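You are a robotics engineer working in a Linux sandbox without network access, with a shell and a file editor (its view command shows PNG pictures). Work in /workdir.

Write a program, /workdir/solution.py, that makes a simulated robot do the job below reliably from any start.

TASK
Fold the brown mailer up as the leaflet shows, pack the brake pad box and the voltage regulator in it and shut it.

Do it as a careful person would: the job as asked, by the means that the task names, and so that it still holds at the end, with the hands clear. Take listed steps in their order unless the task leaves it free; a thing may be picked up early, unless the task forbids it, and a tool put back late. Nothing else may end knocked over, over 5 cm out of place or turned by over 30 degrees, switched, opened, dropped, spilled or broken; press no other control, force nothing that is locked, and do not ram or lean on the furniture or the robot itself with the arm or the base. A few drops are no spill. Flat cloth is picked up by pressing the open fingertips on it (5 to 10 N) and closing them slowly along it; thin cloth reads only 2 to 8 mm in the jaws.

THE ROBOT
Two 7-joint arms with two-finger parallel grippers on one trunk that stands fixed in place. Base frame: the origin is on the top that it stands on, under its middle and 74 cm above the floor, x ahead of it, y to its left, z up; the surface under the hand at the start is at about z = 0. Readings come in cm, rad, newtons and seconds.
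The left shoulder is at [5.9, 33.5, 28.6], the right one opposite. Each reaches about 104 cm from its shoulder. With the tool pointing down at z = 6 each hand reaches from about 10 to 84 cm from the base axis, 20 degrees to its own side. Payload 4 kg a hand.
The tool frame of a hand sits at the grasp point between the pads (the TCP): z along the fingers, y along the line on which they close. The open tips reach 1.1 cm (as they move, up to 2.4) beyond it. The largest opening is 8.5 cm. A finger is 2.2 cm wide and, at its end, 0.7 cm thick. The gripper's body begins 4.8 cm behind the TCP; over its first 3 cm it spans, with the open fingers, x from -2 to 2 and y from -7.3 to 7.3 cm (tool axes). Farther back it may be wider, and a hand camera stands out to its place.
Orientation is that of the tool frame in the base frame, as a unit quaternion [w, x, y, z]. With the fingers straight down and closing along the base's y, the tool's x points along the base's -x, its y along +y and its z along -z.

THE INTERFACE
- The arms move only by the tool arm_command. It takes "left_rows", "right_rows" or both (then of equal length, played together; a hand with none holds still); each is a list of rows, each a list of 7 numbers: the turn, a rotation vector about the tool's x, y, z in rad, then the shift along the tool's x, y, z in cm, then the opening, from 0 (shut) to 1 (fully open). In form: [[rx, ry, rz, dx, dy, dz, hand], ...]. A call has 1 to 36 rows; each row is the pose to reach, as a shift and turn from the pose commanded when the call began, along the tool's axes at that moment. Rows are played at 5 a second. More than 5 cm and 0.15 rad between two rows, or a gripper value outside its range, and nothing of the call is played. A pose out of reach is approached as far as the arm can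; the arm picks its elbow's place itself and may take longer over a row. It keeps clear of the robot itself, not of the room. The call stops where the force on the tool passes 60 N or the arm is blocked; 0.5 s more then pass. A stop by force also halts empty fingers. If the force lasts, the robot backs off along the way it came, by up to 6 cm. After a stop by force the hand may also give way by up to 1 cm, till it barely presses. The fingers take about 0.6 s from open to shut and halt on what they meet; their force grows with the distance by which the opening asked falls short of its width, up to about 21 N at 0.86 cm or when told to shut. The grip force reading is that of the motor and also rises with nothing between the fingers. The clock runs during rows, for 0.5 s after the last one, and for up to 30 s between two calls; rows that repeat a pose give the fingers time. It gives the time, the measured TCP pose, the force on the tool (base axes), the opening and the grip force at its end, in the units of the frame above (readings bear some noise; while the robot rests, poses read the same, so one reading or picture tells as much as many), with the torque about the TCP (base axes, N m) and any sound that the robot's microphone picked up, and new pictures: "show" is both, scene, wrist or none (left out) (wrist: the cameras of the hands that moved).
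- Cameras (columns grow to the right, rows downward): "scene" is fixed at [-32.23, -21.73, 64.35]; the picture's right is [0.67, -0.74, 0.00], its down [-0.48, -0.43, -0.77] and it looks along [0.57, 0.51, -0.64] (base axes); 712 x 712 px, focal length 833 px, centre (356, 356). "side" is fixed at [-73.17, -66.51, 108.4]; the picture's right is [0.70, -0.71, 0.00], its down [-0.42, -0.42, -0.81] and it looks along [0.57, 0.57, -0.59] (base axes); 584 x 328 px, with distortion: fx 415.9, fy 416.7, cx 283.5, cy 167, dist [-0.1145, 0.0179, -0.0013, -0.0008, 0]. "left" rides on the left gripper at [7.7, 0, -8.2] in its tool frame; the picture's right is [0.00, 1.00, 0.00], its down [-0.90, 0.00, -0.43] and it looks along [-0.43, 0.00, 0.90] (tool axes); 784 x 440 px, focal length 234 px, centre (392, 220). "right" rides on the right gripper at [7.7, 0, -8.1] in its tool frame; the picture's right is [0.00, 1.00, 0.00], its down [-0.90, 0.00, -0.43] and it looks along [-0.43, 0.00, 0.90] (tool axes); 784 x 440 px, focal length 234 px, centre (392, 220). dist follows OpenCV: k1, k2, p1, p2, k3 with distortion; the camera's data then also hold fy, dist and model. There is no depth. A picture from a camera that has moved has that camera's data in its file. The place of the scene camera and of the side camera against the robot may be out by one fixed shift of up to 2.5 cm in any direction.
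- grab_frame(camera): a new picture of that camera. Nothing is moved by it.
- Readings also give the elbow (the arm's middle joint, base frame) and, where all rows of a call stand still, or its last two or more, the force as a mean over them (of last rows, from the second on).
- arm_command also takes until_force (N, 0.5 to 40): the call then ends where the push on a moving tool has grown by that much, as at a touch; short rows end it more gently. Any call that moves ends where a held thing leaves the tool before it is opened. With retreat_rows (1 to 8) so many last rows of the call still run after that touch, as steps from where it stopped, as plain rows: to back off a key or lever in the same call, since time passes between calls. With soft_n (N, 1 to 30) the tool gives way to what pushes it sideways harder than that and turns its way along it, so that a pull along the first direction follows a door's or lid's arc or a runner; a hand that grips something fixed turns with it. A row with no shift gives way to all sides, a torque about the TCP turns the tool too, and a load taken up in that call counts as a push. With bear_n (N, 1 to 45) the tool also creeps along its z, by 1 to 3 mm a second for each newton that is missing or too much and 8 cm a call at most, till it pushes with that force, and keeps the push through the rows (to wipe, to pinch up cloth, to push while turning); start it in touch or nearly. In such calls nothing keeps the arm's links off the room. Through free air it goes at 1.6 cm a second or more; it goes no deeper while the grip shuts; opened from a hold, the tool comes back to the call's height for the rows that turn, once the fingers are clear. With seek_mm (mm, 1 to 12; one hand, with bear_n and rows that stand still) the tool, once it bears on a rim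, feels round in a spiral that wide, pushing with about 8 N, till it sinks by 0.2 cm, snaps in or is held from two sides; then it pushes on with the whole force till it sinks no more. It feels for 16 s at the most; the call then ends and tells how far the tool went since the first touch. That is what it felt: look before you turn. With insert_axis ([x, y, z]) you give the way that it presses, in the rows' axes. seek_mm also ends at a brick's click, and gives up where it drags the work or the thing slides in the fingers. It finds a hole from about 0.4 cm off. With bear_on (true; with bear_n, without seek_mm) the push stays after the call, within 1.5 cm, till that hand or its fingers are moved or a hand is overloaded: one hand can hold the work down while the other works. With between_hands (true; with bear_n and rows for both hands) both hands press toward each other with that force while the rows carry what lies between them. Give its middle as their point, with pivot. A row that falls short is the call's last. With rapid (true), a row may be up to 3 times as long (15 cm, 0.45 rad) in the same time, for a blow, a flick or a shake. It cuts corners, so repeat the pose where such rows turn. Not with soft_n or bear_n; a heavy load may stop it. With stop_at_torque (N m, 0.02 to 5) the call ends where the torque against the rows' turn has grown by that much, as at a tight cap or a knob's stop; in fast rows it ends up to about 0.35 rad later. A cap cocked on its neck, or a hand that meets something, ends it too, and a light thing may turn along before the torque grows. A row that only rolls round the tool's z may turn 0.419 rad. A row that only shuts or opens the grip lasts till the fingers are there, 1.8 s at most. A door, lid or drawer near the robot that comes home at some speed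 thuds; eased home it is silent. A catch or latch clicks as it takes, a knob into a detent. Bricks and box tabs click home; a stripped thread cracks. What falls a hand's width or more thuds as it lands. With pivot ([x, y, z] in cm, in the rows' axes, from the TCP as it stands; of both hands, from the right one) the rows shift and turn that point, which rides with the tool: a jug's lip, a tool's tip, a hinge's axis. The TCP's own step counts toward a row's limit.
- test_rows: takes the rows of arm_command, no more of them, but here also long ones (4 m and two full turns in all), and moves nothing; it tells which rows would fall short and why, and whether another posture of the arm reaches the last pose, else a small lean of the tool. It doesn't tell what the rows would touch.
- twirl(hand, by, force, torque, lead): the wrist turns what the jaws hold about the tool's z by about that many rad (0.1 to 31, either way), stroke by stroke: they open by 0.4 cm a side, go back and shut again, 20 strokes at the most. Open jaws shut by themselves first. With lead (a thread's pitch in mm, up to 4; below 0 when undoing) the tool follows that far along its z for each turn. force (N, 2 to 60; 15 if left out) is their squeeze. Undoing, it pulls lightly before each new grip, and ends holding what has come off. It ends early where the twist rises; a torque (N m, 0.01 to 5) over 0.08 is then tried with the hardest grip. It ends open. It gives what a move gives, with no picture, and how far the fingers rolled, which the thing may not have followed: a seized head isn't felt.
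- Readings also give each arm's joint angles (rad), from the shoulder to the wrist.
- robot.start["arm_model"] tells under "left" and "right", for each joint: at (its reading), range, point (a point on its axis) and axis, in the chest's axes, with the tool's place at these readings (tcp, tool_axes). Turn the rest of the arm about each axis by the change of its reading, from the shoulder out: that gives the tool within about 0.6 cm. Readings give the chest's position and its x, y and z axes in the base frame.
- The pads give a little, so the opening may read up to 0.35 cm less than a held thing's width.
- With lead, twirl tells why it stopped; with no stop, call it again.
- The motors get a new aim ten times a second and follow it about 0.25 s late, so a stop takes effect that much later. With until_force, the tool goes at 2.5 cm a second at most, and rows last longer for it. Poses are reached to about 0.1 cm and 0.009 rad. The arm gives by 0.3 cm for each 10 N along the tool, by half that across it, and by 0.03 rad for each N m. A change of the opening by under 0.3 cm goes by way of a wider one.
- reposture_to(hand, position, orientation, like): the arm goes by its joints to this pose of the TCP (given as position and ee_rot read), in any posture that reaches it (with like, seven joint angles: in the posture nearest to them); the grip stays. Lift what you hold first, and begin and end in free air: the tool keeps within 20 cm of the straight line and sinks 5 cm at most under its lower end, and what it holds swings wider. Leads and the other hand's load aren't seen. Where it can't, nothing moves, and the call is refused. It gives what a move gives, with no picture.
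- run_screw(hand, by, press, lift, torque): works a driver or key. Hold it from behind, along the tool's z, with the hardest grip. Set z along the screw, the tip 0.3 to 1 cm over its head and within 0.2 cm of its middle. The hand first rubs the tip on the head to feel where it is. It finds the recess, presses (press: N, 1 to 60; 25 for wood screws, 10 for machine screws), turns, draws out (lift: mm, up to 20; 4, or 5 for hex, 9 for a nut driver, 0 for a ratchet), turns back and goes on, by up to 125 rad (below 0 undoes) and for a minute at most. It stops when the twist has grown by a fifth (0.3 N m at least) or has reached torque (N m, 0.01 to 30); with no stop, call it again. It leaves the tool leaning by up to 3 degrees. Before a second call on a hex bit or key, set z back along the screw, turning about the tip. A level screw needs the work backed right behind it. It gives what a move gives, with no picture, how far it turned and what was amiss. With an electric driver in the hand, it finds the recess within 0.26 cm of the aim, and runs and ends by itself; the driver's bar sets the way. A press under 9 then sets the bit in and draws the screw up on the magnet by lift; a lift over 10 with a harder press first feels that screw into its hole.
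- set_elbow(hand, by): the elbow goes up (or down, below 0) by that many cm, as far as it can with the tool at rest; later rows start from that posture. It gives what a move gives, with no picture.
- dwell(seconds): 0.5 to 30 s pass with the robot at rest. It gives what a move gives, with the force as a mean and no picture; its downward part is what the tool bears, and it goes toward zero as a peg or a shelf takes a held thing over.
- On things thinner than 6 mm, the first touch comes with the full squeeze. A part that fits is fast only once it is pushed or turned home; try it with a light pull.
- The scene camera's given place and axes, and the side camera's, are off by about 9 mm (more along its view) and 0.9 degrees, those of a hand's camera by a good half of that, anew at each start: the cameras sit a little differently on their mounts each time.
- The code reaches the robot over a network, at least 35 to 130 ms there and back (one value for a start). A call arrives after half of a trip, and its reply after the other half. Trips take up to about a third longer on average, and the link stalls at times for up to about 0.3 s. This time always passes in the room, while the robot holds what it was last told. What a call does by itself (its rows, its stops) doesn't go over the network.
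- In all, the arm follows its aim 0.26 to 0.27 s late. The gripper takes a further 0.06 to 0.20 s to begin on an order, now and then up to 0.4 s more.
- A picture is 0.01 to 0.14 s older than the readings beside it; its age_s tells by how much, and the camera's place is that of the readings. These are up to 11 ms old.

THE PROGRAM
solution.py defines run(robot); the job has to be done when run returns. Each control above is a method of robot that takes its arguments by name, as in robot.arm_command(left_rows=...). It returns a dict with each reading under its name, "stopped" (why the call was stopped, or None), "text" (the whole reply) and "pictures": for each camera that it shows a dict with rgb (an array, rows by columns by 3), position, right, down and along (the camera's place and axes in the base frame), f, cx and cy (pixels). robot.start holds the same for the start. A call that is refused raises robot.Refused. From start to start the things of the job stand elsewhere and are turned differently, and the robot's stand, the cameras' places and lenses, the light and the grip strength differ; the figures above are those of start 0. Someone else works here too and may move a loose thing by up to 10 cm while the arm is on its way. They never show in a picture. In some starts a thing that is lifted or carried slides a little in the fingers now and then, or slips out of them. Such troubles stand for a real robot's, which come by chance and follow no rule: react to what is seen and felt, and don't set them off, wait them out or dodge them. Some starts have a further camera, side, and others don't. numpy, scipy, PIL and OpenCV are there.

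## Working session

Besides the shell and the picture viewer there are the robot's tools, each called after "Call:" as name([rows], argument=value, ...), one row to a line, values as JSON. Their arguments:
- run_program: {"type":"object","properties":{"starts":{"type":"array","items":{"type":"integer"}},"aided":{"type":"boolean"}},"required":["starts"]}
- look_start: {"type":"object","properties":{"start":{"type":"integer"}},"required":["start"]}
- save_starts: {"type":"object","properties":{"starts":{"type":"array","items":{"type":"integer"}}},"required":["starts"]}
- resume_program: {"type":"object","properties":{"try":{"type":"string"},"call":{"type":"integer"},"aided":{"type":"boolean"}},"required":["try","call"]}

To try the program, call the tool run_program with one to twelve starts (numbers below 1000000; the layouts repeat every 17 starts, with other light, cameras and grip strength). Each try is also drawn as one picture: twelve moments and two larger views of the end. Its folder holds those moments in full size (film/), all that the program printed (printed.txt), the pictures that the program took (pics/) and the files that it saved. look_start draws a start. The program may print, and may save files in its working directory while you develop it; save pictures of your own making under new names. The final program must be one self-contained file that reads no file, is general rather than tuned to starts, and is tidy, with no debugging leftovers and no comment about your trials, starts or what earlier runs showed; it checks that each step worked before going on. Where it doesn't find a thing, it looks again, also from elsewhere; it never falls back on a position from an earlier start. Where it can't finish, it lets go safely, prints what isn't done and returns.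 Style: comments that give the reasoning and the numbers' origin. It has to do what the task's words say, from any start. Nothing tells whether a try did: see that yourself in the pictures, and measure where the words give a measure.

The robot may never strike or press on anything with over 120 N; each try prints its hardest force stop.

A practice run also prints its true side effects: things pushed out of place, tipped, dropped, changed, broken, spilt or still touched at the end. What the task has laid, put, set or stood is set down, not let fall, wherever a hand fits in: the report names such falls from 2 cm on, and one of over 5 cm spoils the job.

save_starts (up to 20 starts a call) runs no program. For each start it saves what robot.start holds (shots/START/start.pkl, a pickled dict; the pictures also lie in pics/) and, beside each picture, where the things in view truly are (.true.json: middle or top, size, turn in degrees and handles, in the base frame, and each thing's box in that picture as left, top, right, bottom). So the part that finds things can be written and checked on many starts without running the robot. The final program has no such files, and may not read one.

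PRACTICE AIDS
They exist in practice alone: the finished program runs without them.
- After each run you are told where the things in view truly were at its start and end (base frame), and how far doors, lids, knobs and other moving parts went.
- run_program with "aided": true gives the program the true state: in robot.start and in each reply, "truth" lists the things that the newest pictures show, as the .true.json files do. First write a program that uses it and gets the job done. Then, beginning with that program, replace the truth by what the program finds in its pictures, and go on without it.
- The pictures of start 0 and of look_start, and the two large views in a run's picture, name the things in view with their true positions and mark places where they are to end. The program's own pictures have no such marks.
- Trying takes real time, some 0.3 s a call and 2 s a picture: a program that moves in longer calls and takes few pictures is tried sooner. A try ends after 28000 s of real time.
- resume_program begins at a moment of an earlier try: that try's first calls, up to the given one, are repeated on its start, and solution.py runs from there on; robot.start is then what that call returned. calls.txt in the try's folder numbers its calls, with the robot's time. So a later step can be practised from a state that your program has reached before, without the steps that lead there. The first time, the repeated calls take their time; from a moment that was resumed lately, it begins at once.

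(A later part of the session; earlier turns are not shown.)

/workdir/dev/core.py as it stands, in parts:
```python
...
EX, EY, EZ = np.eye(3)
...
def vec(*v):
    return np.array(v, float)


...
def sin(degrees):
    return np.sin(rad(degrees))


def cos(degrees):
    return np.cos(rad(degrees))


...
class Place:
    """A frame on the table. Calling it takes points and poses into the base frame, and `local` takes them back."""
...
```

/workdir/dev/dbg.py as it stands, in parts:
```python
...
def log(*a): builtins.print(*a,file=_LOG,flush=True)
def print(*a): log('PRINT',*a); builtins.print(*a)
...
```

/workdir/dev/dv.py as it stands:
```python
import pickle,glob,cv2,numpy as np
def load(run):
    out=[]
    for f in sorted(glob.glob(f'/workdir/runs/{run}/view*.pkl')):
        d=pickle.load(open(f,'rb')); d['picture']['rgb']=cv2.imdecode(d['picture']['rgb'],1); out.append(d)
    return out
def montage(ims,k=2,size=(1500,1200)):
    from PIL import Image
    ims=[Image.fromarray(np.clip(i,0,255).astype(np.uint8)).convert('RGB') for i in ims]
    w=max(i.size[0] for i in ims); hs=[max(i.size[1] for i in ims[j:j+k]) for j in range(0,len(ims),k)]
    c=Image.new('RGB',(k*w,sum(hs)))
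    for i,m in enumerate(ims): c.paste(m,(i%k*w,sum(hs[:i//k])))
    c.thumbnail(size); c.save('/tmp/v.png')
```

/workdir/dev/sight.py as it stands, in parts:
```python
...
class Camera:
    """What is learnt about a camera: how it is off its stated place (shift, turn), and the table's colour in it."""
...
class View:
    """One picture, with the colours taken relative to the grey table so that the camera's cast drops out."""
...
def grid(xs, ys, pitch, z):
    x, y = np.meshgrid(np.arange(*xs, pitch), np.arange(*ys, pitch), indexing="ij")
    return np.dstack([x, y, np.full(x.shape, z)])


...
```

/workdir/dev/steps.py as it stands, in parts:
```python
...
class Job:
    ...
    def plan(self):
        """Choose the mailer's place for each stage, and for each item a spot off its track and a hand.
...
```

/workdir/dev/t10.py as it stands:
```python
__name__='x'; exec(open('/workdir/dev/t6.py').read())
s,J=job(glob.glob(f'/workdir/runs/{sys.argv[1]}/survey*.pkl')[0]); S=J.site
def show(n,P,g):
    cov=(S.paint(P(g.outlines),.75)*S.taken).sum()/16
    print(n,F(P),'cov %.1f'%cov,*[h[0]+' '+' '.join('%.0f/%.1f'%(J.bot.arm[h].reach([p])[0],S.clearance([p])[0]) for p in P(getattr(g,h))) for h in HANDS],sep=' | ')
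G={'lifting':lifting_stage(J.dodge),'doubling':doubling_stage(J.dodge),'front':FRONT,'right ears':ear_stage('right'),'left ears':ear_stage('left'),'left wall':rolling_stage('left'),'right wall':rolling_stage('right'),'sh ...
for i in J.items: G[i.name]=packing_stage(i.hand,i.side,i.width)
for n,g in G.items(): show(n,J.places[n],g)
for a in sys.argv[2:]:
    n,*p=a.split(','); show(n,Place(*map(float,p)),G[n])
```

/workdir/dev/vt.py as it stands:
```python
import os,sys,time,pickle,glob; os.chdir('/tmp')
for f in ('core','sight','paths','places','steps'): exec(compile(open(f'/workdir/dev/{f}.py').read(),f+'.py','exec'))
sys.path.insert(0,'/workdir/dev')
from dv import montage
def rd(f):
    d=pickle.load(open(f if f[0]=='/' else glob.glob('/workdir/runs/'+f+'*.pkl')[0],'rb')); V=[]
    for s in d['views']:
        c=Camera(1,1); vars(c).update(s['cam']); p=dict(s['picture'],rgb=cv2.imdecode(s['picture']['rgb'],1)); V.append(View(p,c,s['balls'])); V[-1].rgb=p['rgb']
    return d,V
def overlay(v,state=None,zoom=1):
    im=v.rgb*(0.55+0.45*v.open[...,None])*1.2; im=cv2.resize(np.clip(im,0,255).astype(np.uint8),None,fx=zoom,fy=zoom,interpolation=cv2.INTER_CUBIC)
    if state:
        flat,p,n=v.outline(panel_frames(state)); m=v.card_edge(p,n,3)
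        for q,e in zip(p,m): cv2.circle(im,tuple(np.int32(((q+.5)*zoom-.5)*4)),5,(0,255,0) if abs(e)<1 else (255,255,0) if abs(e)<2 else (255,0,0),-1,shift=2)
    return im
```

```bash
cd /workdir/dev; ./L s59 22:62 | cut -c1-260; sed -n 34,46p ../runs/061_start59/calls.txt | cut -c1-200
```

```text
== 061_start59
FAULT ['wide']
 SURVEY 0.97 (10.0 16.8 27) [0.17, -0.1, 0.15] stands (42.5 18.8 9) (33.4 -52.2 0) places (11.0 17.5 0) (28.3 17.5 0) (24.5 19.0 0) 0 (32.0 -1.0 265)>(34.3 -21.5 0)r (30.1 38.2 308)>(34.3 -11.5 0)r
STEP 24 set the brake pad box aside 60.3 239
 27 ITEM 32.0 -1.0 265 ERR [ 0.01 -0.1 ] 0.0
 28 pick:1307 R [32 -1 9.7] w6.64
 29 pick:1308 R [32 -1.1 2.8] w6.60
 30 pick:1311 R [32 -1.1 2.8] w4.77
 31 set_down:1335 R [34.3 -21.5 3.9] w4.77 | brake [ 34.2 -21.5 2. ] -180.0
 32 set_down:1336 R [34.4 -21.5 2.8] err[0.07 0.02 0.92] w4.77 touch | brake [ 34.3 -21.5 0.9] -180.0
 33 let_go:1462 R [34.2 -21.4 5.8] w6.83
STEP 34 set the voltage regulator aside 121.3 327
 39 travel:391 L [30.6 37.8 11.9] w8.50 | box 9.8 16.9 27
 40 ITEM 30.2 38.6 309 ERR [ 0.63 -0.06] 1.0
 41 pick:1307 L [30.6 38.3 9.8] w6.24
 42 pick:1308 L [30.6 38.2 3.6] err[0.04 -0.03 0.81] w6.24 touch | volta [34.8 41.1 0.9] -52.0
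 43 let_go:1462 L [30.9 37.7 6.4] err[-0.16 0.04 -0.13] w6.93 | volta [35.3 40.8 3.9] -52.0
 44 park:350 L [34.1 47.5 31.9] err[0.09 -0.47 -0.1 ] w6.93 | box 9.8 16.9 26 volta [38.5 50.7 29.3] -52.0
 45 park:350 L [33.9 48.1 32 ] w8.50 | volta [39.1 51.6 30. ] -52.0
 47 travel:391 L [30.4 37.9 11.9] err[-0.23 -0.27 0.07] w8.50 | box 9.8 16.9 27 volta [35.5 41.5 9.9] -51.0
 49 spot_item:1265 L [30.6 38.1 22.8] err[0.23 0.16 -0.12] w8.50 | volta [35.7 41.6 20.8] -51.0
 51 spot_item:1265 L [30.7 46.2 22.9] w8.50 | box 9.8 16.9 26 volta [35.8 49.7 20.8] -51.0
 53 spot_item:1265 L [30.4 30.3 22.7] err[-0.15 0.23 -0.08] w8.50 | box 9.8 16.9 27 volta [35.5 33.8 20.7] -51.0
PRINT Trying to set the voltage regulator aside: the voltage regulator is not where it was
 55 let_go:1462 L [31.6 28.8 29.7] err[0.09 -0.24 0.17] w8.50 | box 9.8 16.9 26 volta [36.7 32.3 27.6] -51.0
 56 park:350 L [34 48.1 31.8] err[0.03 0.13 -0.19] w8.50 | volta [39.1 51.7 29.8] -51.0
34 121.3 s arm_command
35 122.5 s arm_command
36 139.2 s reposture_to
37 141.3 s arm_command
38 153.2 s reposture_to
39 155.6 s arm_command
40 155.6 s grab_frame
41 157.5 s arm_command
42 161.2 s arm_command
43 162.9 s arm_command
44 165.4 s arm_command
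45 167.8 s arm_command
46 170.9 s reposture_to
```

```bash
cd /workdir/dev; cat > /tmp/q.py <<'EOF'
import pickle,glob,sys
last=None
for f in sorted(glob.glob(f'/workdir/runs/{sys.argv[1]}/*[0-9].pkl'),key=lambda f:f[-8:]):
    d=pickle.load(open(f,'rb'))
    t=d.get('things',{}).get(sys.argv[2])
    if t and (t['centre'],t['yaw'])!=last: last=(t['centre'],t['yaw']); print(f[-14:],last)
EOF
python3 /tmp/q.py 061_start63 'wiring chart'; grep -n "STEP\|PRINT\|SURVEY\|FAULT" ../runs/061_start63/log.txt | cut -c1-220
```

```text
survey0024.pkl ([42.4, -52.0, 13.3], -90.0)
1:STEP 0 look at the table 0.0 0
14:FAULT ['draw', 'drop']
15:  SURVEY 0.95 (11.4 16.6 -23) [-0.08, -0.08, 0.1] stands (40.2 12.6 4) (33.0 -52.6 0) places (11.0 17.5 0) (28.3 17.5 0) (24.5 19.0 0) 0 (28.5 -4.2 209)>(34.3 -21.5 0)r (33.8 35.8 82)>(34.3 -11.5 0)r
16:STEP 24 set the brake pad box aside 63.5 242
26:STEP 34 set the voltage regulator aside 127.2 320
39:STEP 48 fold up the back wall 177.7 407
94:STEP 115 fold up the front wall 331.2 783
121:STEP 149 fold in the right front ear 406.6 920
129:STEP 159 fold in the right back ear 452.1 1015
139:STEP 171 fold in the left front ear 495.9 1118
157:STEP 194 fold in the left back ear 564.0 1254
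166:STEP 205 roll over the left side wall 601.9 1342
196:STEP 237 roll over the right side wall 695.9 1546
233:STEP 279 pack the brake pad box 820.9 1793
280:PRINT Trying to pack the brake pad box: stopped in row 9 (right hand): the held thing left the tool; the commanded pose is now the measured one
308:STEP 372 pack the voltage regulator 1070.0 2135
325:STEP 391 shut the lid 1104.3 2192
348:PRINT Trying to shut the lid: injected
380:PRINT Trying to shut the lid: the right arm does not reach its pose
448:PRINT The mailer is folded, packed and shut.
```

```bash
cd /workdir/dev; ./L s63 290:372 | grep -v views_from | cut -c1-190; grep -h SEAT ../runs/06[01]*/log.txt | awk '{printf "%s/%s ",$3,$5}'
```

```text
== 061_start63
 290 slide_to:1494 R [19.4 16.7 5.8] w0.30 | box 24.6 18.9 0
 291 let_go:1462 R [19.4 16.7 8.9] w4.01
 292 park:350 R [33 -10.1 32 ] w4.01 | box 24.6 18.9 -0
 295 LOOK q[0.96] 24.5 19.0 -0 ERR -0.07 0.06 -0.30
 298 travel:391 R [34.2 -21.6 11.8] w8.50 | box 24.6 18.9 0
 299 ITEM 34.2 -21.5 180 ERR [-0.23 -0. ] 0.0
 301 park:350 R [33 -10 32] w0.00 | box 24.6 18.9 -0
 303 travel:391 R [34.1 -21.5 9.1] w0.00 | box 24.6 18.9 0
 304 bear:1430 R [34.2 -21.5 4.6] w0.00 | box 24.6 18.9 -0
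 305 bear:1432 R [34.2 -21.5 4.2] err[-0.02 0.02 -0.31] F[-1 -1 8] w0.00
 306 drag:1450 R [33.6 -17.2 4.2] F[1 -4 9] w0.00 | brake [ 33.8 -17.4 0.9] -8.0
 307 lift:327 R [33.5 -17.2 5.9] err[-0.14 0.02 -0.25] w0.00
 312 ITEM 33.5 -17.3 352 ERR [0.19 0.03] 0.0
 313 pick:1307 R [33.6 -17.4 9.8] w6.57
 314 pick:1308 R [33.5 -17.3 3.5] err[0.01 0 0.72] w6.57 touch
 315 let_go:1462 R [33.5 -17.3 6.4] w7.31
 320 ITEM 33.5 -17.3 352 ERR [0.19 0.03] 0.0
 325 bear:1430 R [33.5 -17.3 4.6] w0.00
 326 bear:1432 R [33.5 -17.3 4.2] err[-0 -0.04 -0.32] F[-1 -0 8] w0.00
 327 drag:1450 R [33.4 -21.6 4.2] err[0.11 0.17 -0 ] F[0 4 8] w0.00 | brake [ 33.7 -21.5 0.9] -9.0
 328 lift:327 R [33.3 -21.8 5.9] err[-0.12 -0.19 -0.27] w0.00
 332 travel:391 R [33.3 -21.9 11.8] w8.48 | box 24.6 18.9 0
 333 ITEM 33.3 -21.5 350 ERR [0.41 0.02] 0.0
 334 pick:1307 R [33.2 -21.6 9.8] w6.59
 335 pick:1308 R [33.3 -21.6 2.8] w6.59 | box 24.6 18.9 -0
 336 pick:1311 R [33.3 -21.6 2.8] w4.81
 337 SEAT 0.12 true 0.43
 338 pack:1383 R [31.4 -17.8 12.9] err[7.65 -15.68 0.07] rot0.33 w0.01 STOP in row 9 (right hand): the held thing left the tool; the commanded pose is now the | brake [ 33.7 -21. 0.9] -8.0
PRINT Trying to pack the brake pad box: stopped in row 9 (right hand): the held thing left the tool; the commanded pose is now the measured one
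 339 let_go:1462 R [31.4 -18.2 19.9] w0.01
 346 park:350 R [33.1 -10.1 32.1] w8.47 | box 24.6 18.9 0
 347 park:350 L [33.9 48.1 32 ] w8.50 | box 24.6 18.9 -0
 349 travel:391 L [29.9 35.9 20 ] w8.50 | box 24.6 18.9 0
 352 park:350 L [33.9 48.1 32 ] w8.50 | box 24.6 18.9 -0
 353 LOOK q[0.89] 24.5 19.0 -0 ERR -0.05 0.06 -0.39
 356 ITEM 33.4 -21.0 352 ERR [0.27 0.08] 0.0
 357 pick:1307 R [33.3 -21 9.8] w6.62 | box 24.6 18.9 0
 358 pick:1308 R [33.4 -21.1 2.7] w6.62 | box 24.6 18.9 -0
 359 pick:1311 R [33.4 -21.1 2.7] w4.76
 360 SEAT -0.38 true 0.31
 361 pack:1383 R [23.6 -2.1 12.7] w4.76 | brake [23.8 -1.4 11. ] 0.0
 362 pack:1385 R [24.9 20.9 12.8] w4.76 | box 24.6 18.9 0 brake [25.2 21.6 11. ] 0.0
 365 LOOK q[0.97] 24.5 18.9 -0 ERR -0.08 0.03 -0.20
 366 SEAT -0.38 true 0.29
 367 pack:1390 R [24.9 20.9 11.7] w4.76 | brake [25.1 21.5 10. ] 0.0
 368 pack:1391 R [24.8 20.8 3.8] w4.76 | brake [25.1 21.5 2.1] 0.0
 369 pack:1396 R [24.8 18 12.4] w6.02 | box 24.6 18.9 -0 brake [25.1 21.8 1.2] 0.0
 370 pack:1398 R [26.9 17 15.2] w8.50
 371 ITEM 25.1 23.0 352 ERR [ 0.19 -1.19] -8.0
STEP 372 pack the voltage regulator 1070.0 2135
-0.25/0.11 -0.25/0.15 0.12/0.78 0.00/0.75 -0.12/0.23 -0.25/0.29 0.12/0.98 -0.12/1.00 -0.12/-0.19 -0.38/-0.09 -0.38/-0.12 -0.12/0.43 -0.38/0.41 -0.38/0.08 -0.38/0.17 0.12/0.85 -0.25/0.94 0.00/0.02 0.00/0.02 0.12/0.89 -0.12/0.89 0.00/0.06 -0.12/-0.02 0.25/0.27 0.38/0.30 0.12/-0.55 -0.62/-0.56 -0.12/0.23 -0.25/0.20 0.12/-0.36 -0.38/-0.35 -0.38/0.13 -0.38/0.14 0.00/0.91 -0.25/0.87 -0.38/-0.06 -0.38/-0.06 0.12/-0.55 -0.12/-0.60 -0.50/0.25 -0.38/0.33 -0.12/-0.51 0.00/-0.49 -0.50/-0.06 -0.38/-0.08 0.38/-0.12 -0.12/-0.16 0.12/0.21 -0.38/0.17 -0.12/-0.55 0.00/-0.52 -0.25/0.18 -0.25/0.21 0.25/-0.36 -0.12/-0.38 -0.25/0.29 -0.25/0.28 0.00/0.75 -0.38/0.75 0.00/0.62 0.00/0.64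 0.12/0.98 -0.12/0.98 -0.12/0.11 -0.50/0.12 0.12/-0.53 -0.62/-0.60 0.00/0.29 -0.25/0.35 0.00/-0.41 -0.50/-0.34 0.00/-0.02 0.00/-0.02 0.00/0.77 0.00/0.75 -0.38/-0.15 -0.38/-0.20 -0.25/0.67 -0.12/0.69 0.12/0.43 -0.38/0.31 -0.38/0.29 0.12/-0.38 -0.50/-0.31 
```

```bash
cd /workdir/dev; ./L s63 418:490 | grep -v "views_from\|park:" | cut -c1-230; ./L s2 23:27 | cut -c1-250
```

```text
== 061_start63
 419 _close:2016 L [20.9 25.8 12.8] w0.31 | box 24.5 18.9 0 B=91 L=30 T=90
PRINT Trying to shut the lid: injected
 420 let_go:1462 L [20.9 32.9 12.9] w1.80 | box 24.6 20.1 -9 L=5 T=44 brake [25.5 23.5 1.2] -9.0 volta [24.4 16.8 1.2] 171.0
 434 LOOK q[0.8] 24.6 20.1 -10 L=8 T=15 ERR 0.02 0.04 -0.96 T-29
 437 travel:391 R [19.1 18.8 10.9] F[-1 0 2] w4.52 | box 26.0 19.8 -8 L=11 T=112 lT=93 brake [26.8 23.3 1.2] -7.0 volta [25.6 16.5 1.2] 172.0
 440 LOOK q[0.74] 26.0 19.9 -8 ERR -0.03 0.06 -2.92 T-97 lW-11
 441 approach:1423 R [20.4 18.2 11 ] F[-1 -1 2] w4.52 | box 27.3 19.5 -6 brake [28. 23.1 1.2] -5.0 volta [27. 16.2 1.2] 173.0
 442 pinch:1457 R [20.5 18.2 5.9] w2.99 | box 29.0 19.6 -3 F=84 B=86 brake [29.1 23.4 1.2] -1.0
 443 slide_to:1494 R [19.3 16.7 5.9] w2.99
 444 let_go:1462 R [19.3 16.7 8.9] w4.03 | L=1
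 448 LOOK q[0.61, 0.86] 29.0 19.7 -3 ERR -0.05 0.09 -0.47 T-43
 454 LOOK q[0.74] 29.0 19.7 -3 ERR -0.03 0.07 -0.39 T-48 lW-11
 456 pinch:1457 R [23.7 17.6 5.8] w0.29 | F=90 volta [27.5 16.4 1.2] 177.0
 457 slide_to:1494 R [19.4 16.8 5.8] w0.29 | box 24.6 19.0 0 brake [24.6 22.7 1.2] 1.0 volta [23.2 15.8 1.2] 180.0
 458 let_go:1462 R [19.4 16.7 9 ] w4.01 | box 24.6 19.0 -0
 462 LOOK q[0.87] 24.5 19.1 -0 ERR -0.06 0.05 -0.61 T-30
 465 travel:391 R [29.5 -1.4 27.2] err[2.74 -5.67 7.17] w5.52 right hand out of reach, approached as far as the arm can: row 4 (row 4: joint 4 at its end (1 is at the shoulder); short by 3.6 cm and 0.0 rad)
PRINT Trying to shut the lid: the right arm does not reach its pose
 474 travel:391 L [29.9 36 20.2] err[-0.08 -0.1 0.17] w8.50 | box 24.6 19.0 0
 478 LOOK q[0.84] 24.5 19.1 -0 L=-1 T=41 ERR -0.05 0.06 -0.65 T-19
 481 travel:391 R [29.4 -0.5 26.7] err[2.2 -4.73 7.21] w5.47 right hand out of reach, approached as far as the arm can: row 4 (row 4: joint 4 at its end (1 is at the shoulder); short by 2.4 cm and 0.0 rad)
 482 travel:396 R [27.1 4.2 19.3] w5.47 the right upper arm leant on something, up to 7 N
 485 LOOK q[0.91] 24.5 19.1 -0 B=85 L=2 T=62 ERR -0.07 0.05 -0.52
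 487 take_tuck:1744 R [27.1 6.3 18.4] w5.47
 488 pinch:1457 R [27.1 12.2 18.5] w0.31 | T=62
 489 take_tuck:1746 R [32.3 12.2 20.3] F[1 1 5] w0.31 the right upper arm leant on something, up to 7 N | box 24.5 19.0 0 L=-4 T=-1
== 061_start2
STEP 23 set the brake pad box aside 38.0 231
 26 travel:391 R [32.9 7.6 31.8] err[2.43 -20.88 20.05] w8.50 right hand out of reach, approached as far as the arm can: row 1 (row 1: the arm would meet the other arm; short by 3.3 cm and 0.0 rad)
PRINT Trying to set the brake pad box aside: the right arm does not reach its pose
```

```bash
cd /workdir/dev; cat > t17.py <<'EOF'
import glob,re,sys,pickle,numpy as np
n=0
for d in sorted(glob.glob('/workdir/runs/0[56]*_start*')):
    fs=sorted(glob.glob(d+'/survey*.pkl'))
    if not fs: continue
    n+=1; s=int(d.split('start')[1])
    import json
    T={}
    for f in glob.glob(f'/workdir/shots/{s%17}/pics/*.true.json'):
        j=json.load(open(f)); j=j if isinstance(j,list) else j.get('things',j)
        T.update({t['name']:t for t in j})
    last={k[:5]:np.array(T[k]['centre']) for k in('brake pad box','voltage regulator','mailer leaflet') if k in T}; out=[]
    for l in open(d+'/log.txt'):
        for m in re.finditer(r'(brake|volta|maile) \[([^\]]*)\] (\S+)',l):
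            c=np.array(m[2].split(),float); k=m[1]; w=l.split()[:2]
            if k in last and np.linalg.norm(c-last[k])>1.5 and (k=='maile' or (c[2]<1.0 and last[k][2]<1.0 and not w[1].startswith(('set_down','pack','drag')))): out.append(f'{k} {w[0]} {w[1].split(":")[0]} {(c-last[k])[:2].round(1)}')
            last[k]=c
    if out: print(d[14:],'; '.join(out))
print(n)
EOF
python3 t17.py
```

```text
050_start12 maile 181 travel [-1.2  4.5]
050_start17 volta 35 pick [-6.8 -1.9]; maile 65 travel [-2.7 -4.1]
050_start25 maile 384 travel [ 0.4 -1.6]
052_start15 volta 301 pick [-3.1  9. ]; maile 329 travel [1.1 3.3]
052_start18 brake 307 pick [ 3.1 -5.9]
052_start25 brake 24 pick [-1.4  5.1]; maile 328 travel [ 0.5 -2.5]
052_start28 volta 259 catch_edge [7.6 1. ]; maile 312 pack [ 0.5 -1.8]
053_start0 volta 37 pick [-6.3 -2.4]
053_start2 brake 30 pick [6.7 6.4]
053_start28 maile 348 travel [ 0.4 -1.5]
053_start4 brake 292 pick [ 9.1 -2.2]
057_start20 brake 341 pick [-5.   3.8]
057_start30 brake 317 pick [ 6.8 -5.2]
057_start31 volta 42 pick [ 4.3 -3.4]
057_start32 maile 217 travel [0.6 2.3]
057_start33 maile 110 travel [1.8 0. ]
059_start33 maile 293 travel [ 0.9 -3.1]
059_start34 volta 42 pick [-5.3  1.7]; maile 373 travel [ 0.3 -1.5]
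059_start42 maile 385 travel [ 0.6 -2.1]
060_start33 maile 354 travel [ 0.9 -3.2]
060_start42 brake 357 pick [4.6 3.7]; maile 405 travel [ 0.6 -2.3]
060_start44 volta 307 catch_edge [8.4 0.3]
061_start49 maile 381 travel [0.7 2.8]
061_start50 maile 372 travel [ 1.  -3.8]
061_start51 brake 29 pick [-3.5 -3.7]
061_start54 volta 294 catch_edge [-4.2 -2.9]
061_start59 volta 42 pick [4.2 3. ]
78
```

```bash
cd /workdir/dev; cat > t18.py <<'EOF'
exec(open('/workdir/dev/vt.py').read())
for r in sys.argv[1:]:
  for D in sorted(glob.glob(f'/workdir/runs/{r}')):
    ref=None; out=[]; last=0
    for f in sorted(glob.glob(D+'/survey*.pkl')+glob.glob(D+'/look*.pkl'),key=lambda f:f[-8:]):
        d=pickle.load(open(f,'rb')); S=[s for s in d['views'] if s['picture']['f']>400]
        if not S: continue
        s=S[-1]; c=Camera(1,1); vars(c).update(s['cam']); p=dict(s['picture'],rgb=cv2.imdecode(s['picture']['rgb'],1)); v=View(p,c,s['balls'])
        if ref is None:
            m=re.search(r'stands \((\S+) (\S+) (\S+)\)',open(D+'/log.txt').read()); P=Place(*map(float,m.groups()))
            g=grid((1,29),(-20,20),.2,0); pts=P(g[...,:1]*vec(sin(28),0,cos(28))+g[...,1:2]*EY)
        im=v.plan(v.light,pts); ok=v.plan(v.open,pts)>.99; im=np.float32((cv2.GaussianBlur(im,(0,0),1)-cv2.GaussianBlur(im,(0,0),4))*ndimage.binary_erosion(ok,iterations=6))
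        if ref is None: ref=im; continue
        C=cv2.matchTemplate(np.pad(im,30),ref,cv2.TM_CCORR); k=np.array(np.unravel_index(C.argmax(),C.shape))-30; q=C.max()/np.sqrt((im**2).sum()*(ref**2).sum()+1e-9)
        if q>.25 and np.abs(k-last).max()>=3: out.append(f'{prev}-{f[-7:-4]} {(k*.2).round(1)}'); last=k
        if q>.25: prev=f[-7:-4]
    print(D[14:],*out,flush=True)
EOF
python3 t18.py 061_start{50,49,51,52,54,55,63,19} 060_start{33,42,44,48}; ./L | grep -A1 "start50\|start49"
```

```text
== 061_start49
 steps 0 24 34 48 135 170 205 216 239 251 282 323 359 378 | worst looks [(0.23, '100'), (0.27, '76'), (0.31, '112')] [(0.54, '112'), (0.76, '245'), (0.79, '298')]
--
== 061_start50
 steps 0 24 34 48 125 159 194 206 228 239 271 314 350 369 | worst looks [(0.18, '384'), (0.2, '436'), (0.23, '102')] [(0.72, '102'), (0.81, '200'), (0.82, '189')]Traceback (most recent call last):
  File "/workdir/dev/t18.py", line 15, in <module>
    if q>.25 and np.abs(k-last).max()>=3: out.append(f'{prev}-{f[-7:-4]} {(k*.2).round(1)}'); last=k
                                                        ^^^^
NameError: name 'prev' is not defined
```

```bash
cd /workdir/dev; sed -i 's/ref=None; out=\[\]; last=0/ref=None; out=[]; last=0; prev=0/' t18.py; python3 t18.py 061_start{50,49,51,52,54,55,63,19} 060_start{33,42,44,48}; cat VL | head -20; ./VL 061_start50/look0102 061_start50/look0125
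```

```text
061_start50 0-125 [-0.2 -0.8] 200-279 [ 0.2 -5. ]
061_start49 200-211 [-0.6 -0.2] 211-224 [0.2 2.6]
061_start51 0-074 [-1.8  0. ] 181-261 [-1.8 -1.8]
061_start52 0-062 [-0.4 -1.2]
061_start54 185-205 [-0.6  0.4]
061_start55 0-055 [-1.2 -0.4]
061_start63 0-053 [-0.8  0.4]
061_start19 0-060 [0.6 1. ] 283-294 [1.  1.8] 294-306 [0.6 1. ] 467-495 [1.4 2. ]
060_start33 116-122 [-0.4  0.6] 216-228 [ 0. -3.]
060_start42 0-123 [-1.   0.8] 129-137 [-1.   0.2] 183-188 [-1.   0.8] 197-276 [-1.  -1.8] 418-436 [-0.2 -1.8]
060_start44 0-062 [-0.6 -0.4] 226-296 [-0.2 -1. ]
060_start48 0-053 [-1.4  0.8] 238-273 [-1.4  0.2]
#!/usr/bin/env python3
exec(open('/workdir/dev/vt.py').read())
ims=[]
for f in sys.argv[1:]:
    d,V=rd(f); t={k:np.nan_to_num(v) for k,v in (d['truth'] or d.get('state') or {}).items()}; ims+=[overlay(v,t) for v in V]
montage(ims,1 if len(ims)==1 else 2 if len(ims)<5 else 3,(1800,1300))
```

View /tmp/v.png

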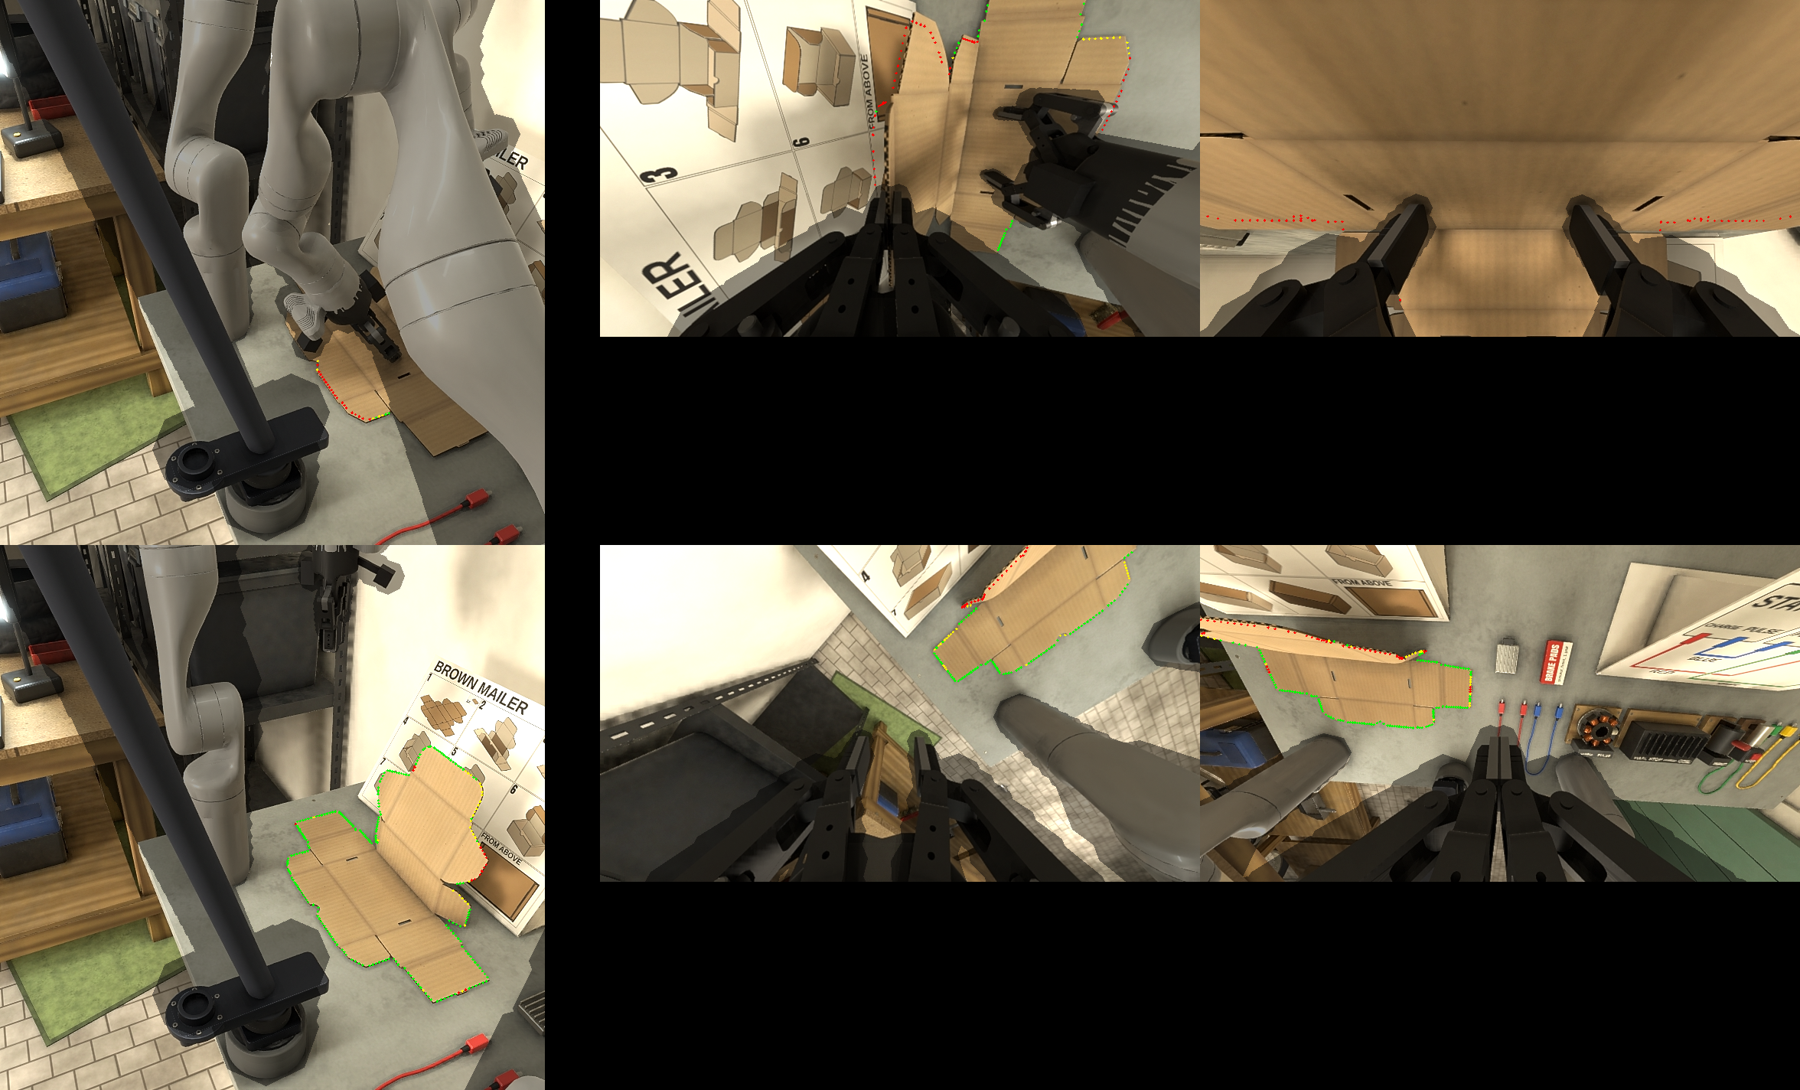

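```bash
cd /workdir/dev; (for r in 061_start50 061_start49; do python3 t10.py $r | grep "ears\|doubl"; grep SURVEY ../runs/$r/log.txt | cut -c1-170; python3 mock.py $r | grep 'stand\|^--.*back' | cut -c1-160; done > /tmp/a.txt & for r in 060_start42 061_start51; do python3 t10.py $r | grep "ears\|doubl";  grep SURVEY ../runs/$r/log.txt| cut -c1-170; python3 mock.py $r | grep 'stand\|^--.*back' | cut -c1-160; done > /tmp/b.txt; wait); cat /tmp/a.txt /tmp/b.txt; ./L s50 228:240 | cut -c1-200;  ./L s49 205:217 | cut -c1-200; python3 - <<'EOF'
import json,glob
for f in glob.glob('/workdir/shots/16/pics/*.true.json')[:2]:
    j=json.load(open(f)); j=j if isinstance(j,list) else j.get('things',j)
    print([t for t in j if 'leaflet' in t['name']])
EOF
```

```text
doubling | (28 18 0) | cov 0.0 | l 1/6.5 1/7.1 | r 20/2.9 11/1.2 13/1.5
right ears | (28 18 0) | cov 0.0 | l 2/7.3 1/8.2 | r 9/1.2 10/1.8 7/3.1 -8/2.1 -5/4.8 -4/6.6 -4/6.4 18/14.0
left ears | (29 16 5) | cov 0.0 | l 16/1.2 15/0.1 13/2.4 4/0.4 2/0.6 4/2.4 8/5.5 1/7.9 | r 20/7.3 19/15.8
  SURVEY 0.98 (8.2 15.8 14) [-0.03, -0.03, -0.25] stands (39.3 20.8 3) places (11.0 17.5 0) (28.3 17.5 0) (24.5 19.0 0) 0 (27.1 -1.4 192)>(34.3 -21.5 0)r (21.8 37.1 323)>
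-- fold up the back wall
112 back_wall:538 | right stand 0.42 camera[32. 16.  7.]
118 back_wall:541 | right stand 0.28 camera[32. 16.  7.]
-- fold in the right back ear
205 double_over:573<ear:589 | right stand 0.44 forearm[38.  2.  4.]; right table 1.11 link[38.  4.  3.]
-- fold in the left back ear
239 double_over:573<ear:589 | left stand -0.49 block[38. 30.  3.]; left table 1.11 link[38. 30.  3.]
doubling | (28 18 0) | cov 0.0 | l 1/6.5 1/7.1 | r 20/2.9 11/0.5 13/0.8
right ears | (27 16 -5) | cov 0.0 | l 2/7.5 1/8.5 | r 4/3.1 5/1.6 2/3.7 -12/-1.9 -8/1.2 -7/2.6 -9/1.5 20/14.4
left ears | (27 16 -5) | cov 0.0 | l 19/1.6 17/-0.4 15/2.0 7/2.3 5/1.4 7/3.8 11/7.7 1/8.5 | r 20/8.9 20/14.4
  SURVEY 0.97 (10.1 15.6 8) [-0.08, -0.16, 0.03] stands (39.1 13.8 -1) places (11.0 17.5 0) (28.3 17.5 0) (24.5 19.0 0) 0 (23.8 -5.0 343)>(34.3 -21.5 0)r (20.4 39.5 277)>
21 set_down:231<set_aside:250 | left IK -14.17 [-0.9  1.6 -1.5  2.5 -0.9 -1.3  1.9][31. 19.  6.]; left table -0.70 forearm[21. 40.  6.]; left stand -2.01 finger
-- fold up the back wall
106 back_wall:508 | left stand 0.10 link[35. 18.  5.]
120 back_wall:538 | right stand -0.32 camera[32. 16.  7.]
121 back_wall:540 | right stand -0.17 camera[32. 16.  7.]
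122 back_wall:540 | right stand 0.34 camera[31. 16.  7.]; left IK 0.10 [ 1.  -0.1 -0.1  2.5  0.3  0.6  0.2][21. 18. 17.]
124 back_wall:540 | left IK 0.11 [ 1.  -0.1 -0.1  2.5  0.4  0.6  0.2][22. 18. 17.]; right stand 0.44 camera[29. 16.  3.]
125 back_wall:540 | left IK 0.10 [ 1.  -0.  -0.1  2.5  0.4  0.6  0.2][23. 18. 16.]; right stand 0.32 camera[29. 16.  3.]
126 back_wall:541 | right stand -0.45 camera[32. 16.  7.]
127 back_wall:543 | right stand 0.06 camera[33. 16.  9.]
-- fold in the right back ear
-- fold in the left back ear
254 double_over:573<ear:589 | left stand -0.82 block[38. 28.  3.]; left table 1.11 link[38. 28.  3.]
doubling | (28 18 0) | cov 0.0 | l 1/6.5 1/7.1 | r 20/2.9 11/3.9 13/4.2
right ears | (28 18 0) | cov 0.0 | l 2/8.6 1/10.0 | r 9/1.2 10/1.8 7/3.1 -8/2.1 -5/4.8 -4/6.6 -4/6.4 18/14.0
left ears | (28 18 0) | cov 0.0 | l 18/0.4 17/-0.3 15/2.5 7/1.9 4/0.9 7/3.4 11/7.3 1/10.0 | r 20/11.3 18/14.0
  SURVEY 0.99 (10.0 17.0 26) [0.17, 0.1, 0.03] stands (42.2 20.1 9) (33.4 -52.6 0) places (11.0 17.5 0) (28.3 17.5 0) (24.5 19.0 0) 0 (32.0 -0.8 266)>(34.3 -21.5 0)r (30.
-- fold up the back wall
-- fold in the right back ear
205 double_over:573<ear:589 | right stand 0.43 forearm[38.  2.  4.]; right table 1.11 link[38.  4.  3.]
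-- fold in the left back ear
231 double_over:573<ear:589 | left stand -0.85 block[38. 31.  3.]; left table 1.11 link[38. 31.  3.]
doubling | (28 18 0) | cov 0.0 | l 1/6.5 1/7.1 | r 20/2.9 11/1.6 13/1.9
right ears | (28 18 0) | cov 0.0 | l 2/7.9 1/8.7 | r 9/0.6 10/0.3 7/2.7 -8/2.1 -5/4.8 -4/6.6 -4/6.4 18/14.0
left ears | (28 18 0) | cov 0.0 | l 18/0.9 17/-0.0 15/2.4 7/1.9 4/0.9 7/3.4 11/7.3 1/8.7 | r 20/9.0 18/14.0
  SURVEY 0.98 (7.4 16.1 15) [-0.06, 0.06, -0.03] stands (40.5 19.2 2) (33.0 -46.4 0) places (11.0 17.5 0) (28.3 17.5 0) (24.5 19.0 0) 0 (31.5 4.5 188)>(32.3 -20.5 0)r (25
-- fold up the back wall
-- fold in the right back ear
205 double_over:573<ear:589 | right stand -0.31 forearm[38.  4.  3.]; right table 1.11 link[38.  4.  3.]
-- fold in the left back ear
231 double_over:573<ear:589 | left stand -0.61 block[38. 31.  3.]; left table 1.11 link[38. 31.  3.]
374 raise_flap:451<side_wall:604 | right table 1.21 link[32. -2.  2.]; right stand -0.55 forearm[32. -2.  2.]
== 061_start50
STEP 228 fold in the left back ear 607.5 1329
 234 LOOK q[0.83] 28.4 17.6 -1 ERR -0.01 0.13 -0.02 lFe-11 rFe-11 rBe-11
 236 double_over:1677 L [30.9 30.2 3 ] F[0 2 -1] w0.00 | B=87 lBe=66
 237 double_over:1678 L [33.5 25.2 3.6] F[3 1 0] w0.78 | L=-24 lBe=172
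 238 double_over:1680 L [32.5 35.8 6 ] w2.98 | box 28.3 17.5 -0 lBe=102
 239 park:350 L [34.1 48.1 32.1] w2.98 | box 28.3 17.6 -0 L=-20
STEP 239 roll over the left side wall 644.4 1406
== 061_start49
STEP 205 fold in the right back ear 523.6 1149
 208 travel:391 R [37.7 0.9 9 ] err[-0.28 -0.01 0.04] w0.00 | box 28.4 17.6 0
 211 LOOK q[0.86] 28.4 17.5 0 ERR -0.05 -0.05 0.42 rFe-11
 213 double_over:1677 R [31.1 5 2.9] err[0.35 -0.02 -0.1 ] w0.00 | box 28.4 17.6 -0 rBe=66
 214 double_over:1678 R [33.5 9.9 3.6] err[0.17 -0.08 0.07] F[4 -4 1] w0.75 | box 28.4 17.6 0 B=88 L=-30 rBe=172
 215 double_over:1680 R [32.2 -0.7 6 ] w2.99 | box 28.3 17.6 -0 B=84 rBe=102
 216 park:350 R [33 -9.8 31.8] err[-0.05 0.17 -0.23] w2.99 | L=-21
STEP 216 fold in the left front ear 566.0 1249
 217 lift:327 L [30.6 25 2 ] err[0.07 -0.05 -1.24] w8.50
[{'name': 'mailer leaflet', 'centre': [48.5, 21.8, 13.3], 'size': [42.0, 19.3, 26.5], 'yaw': -87.0, 'tilt': 0, 'foot_top_z': [0.0, 26.5], 'box': [302, 99, 403, 209]}]
[{'name': 'mailer leaflet', 'centre': [48.5, 21.8, 13.3], 'size': [42.0, 19.3, 26.5], 'yaw': -87.0, 'tilt': 0, 'foot_top_z': [0.0, 26.5], 'box': [417, 134, 712, 482]}]Traceback (most recent call last):
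  File "/workdir/dev/mock.py", line 82, in <module>
    print('--',name); m.held={}; step()
                                 ~~~~^^
  File "steps.py", line 277, in pack
    route = self.pick(item, hand, onward, [0])
  File "steps.py", line 199, in pick
    self.draw_out(item, hand)
    ~~~~~~~~~~~~~^^^^^^^^^^^^
  File "steps.py", line 217, in draw_out
    seen = [find_item([view], other.matcher, item.place.o, 8) for other in self.items if other is not item]
            ~~~~~~~~~^^^^^^^^^^^^^^^^^^^^^^^^^^^^^^^^^^^^^^^^
  File "sight.py", line 320, in find_item
    _, place, view = max((best(v, around, reach, range(0, 360, 10)) for v in views), key=lambda found: found[0])
                     ~~~^^^^^^^^^^^^^^^^^^^^^^^^^^^^^^^^^^^^^^^^^^^^^^^^^^^^^^^^^^^^^^^^^^^^^^^^^^^^^^^^^^^^^^^^
  File "sight.py", line 320, in <genexpr>
    _, place, view = max((best(v, around, reach, range(0, 360, 10)) for v in views), key=lambda found: found[0])
                          ~~~~^^^^^^^^^^^^^^^^^^^^^^^^^^^^^^^^^^^^^
  File "sight.py", line 316, in best
    match = matcher(view, points)
  File "sight.py", line 296, in regulator_match
    shade = np.log(sample(view.light, view.project(points)) + 0.15)
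                          ^^^^^^^^^^
AttributeError: 'NoneType' object has no attribute 'light'
```

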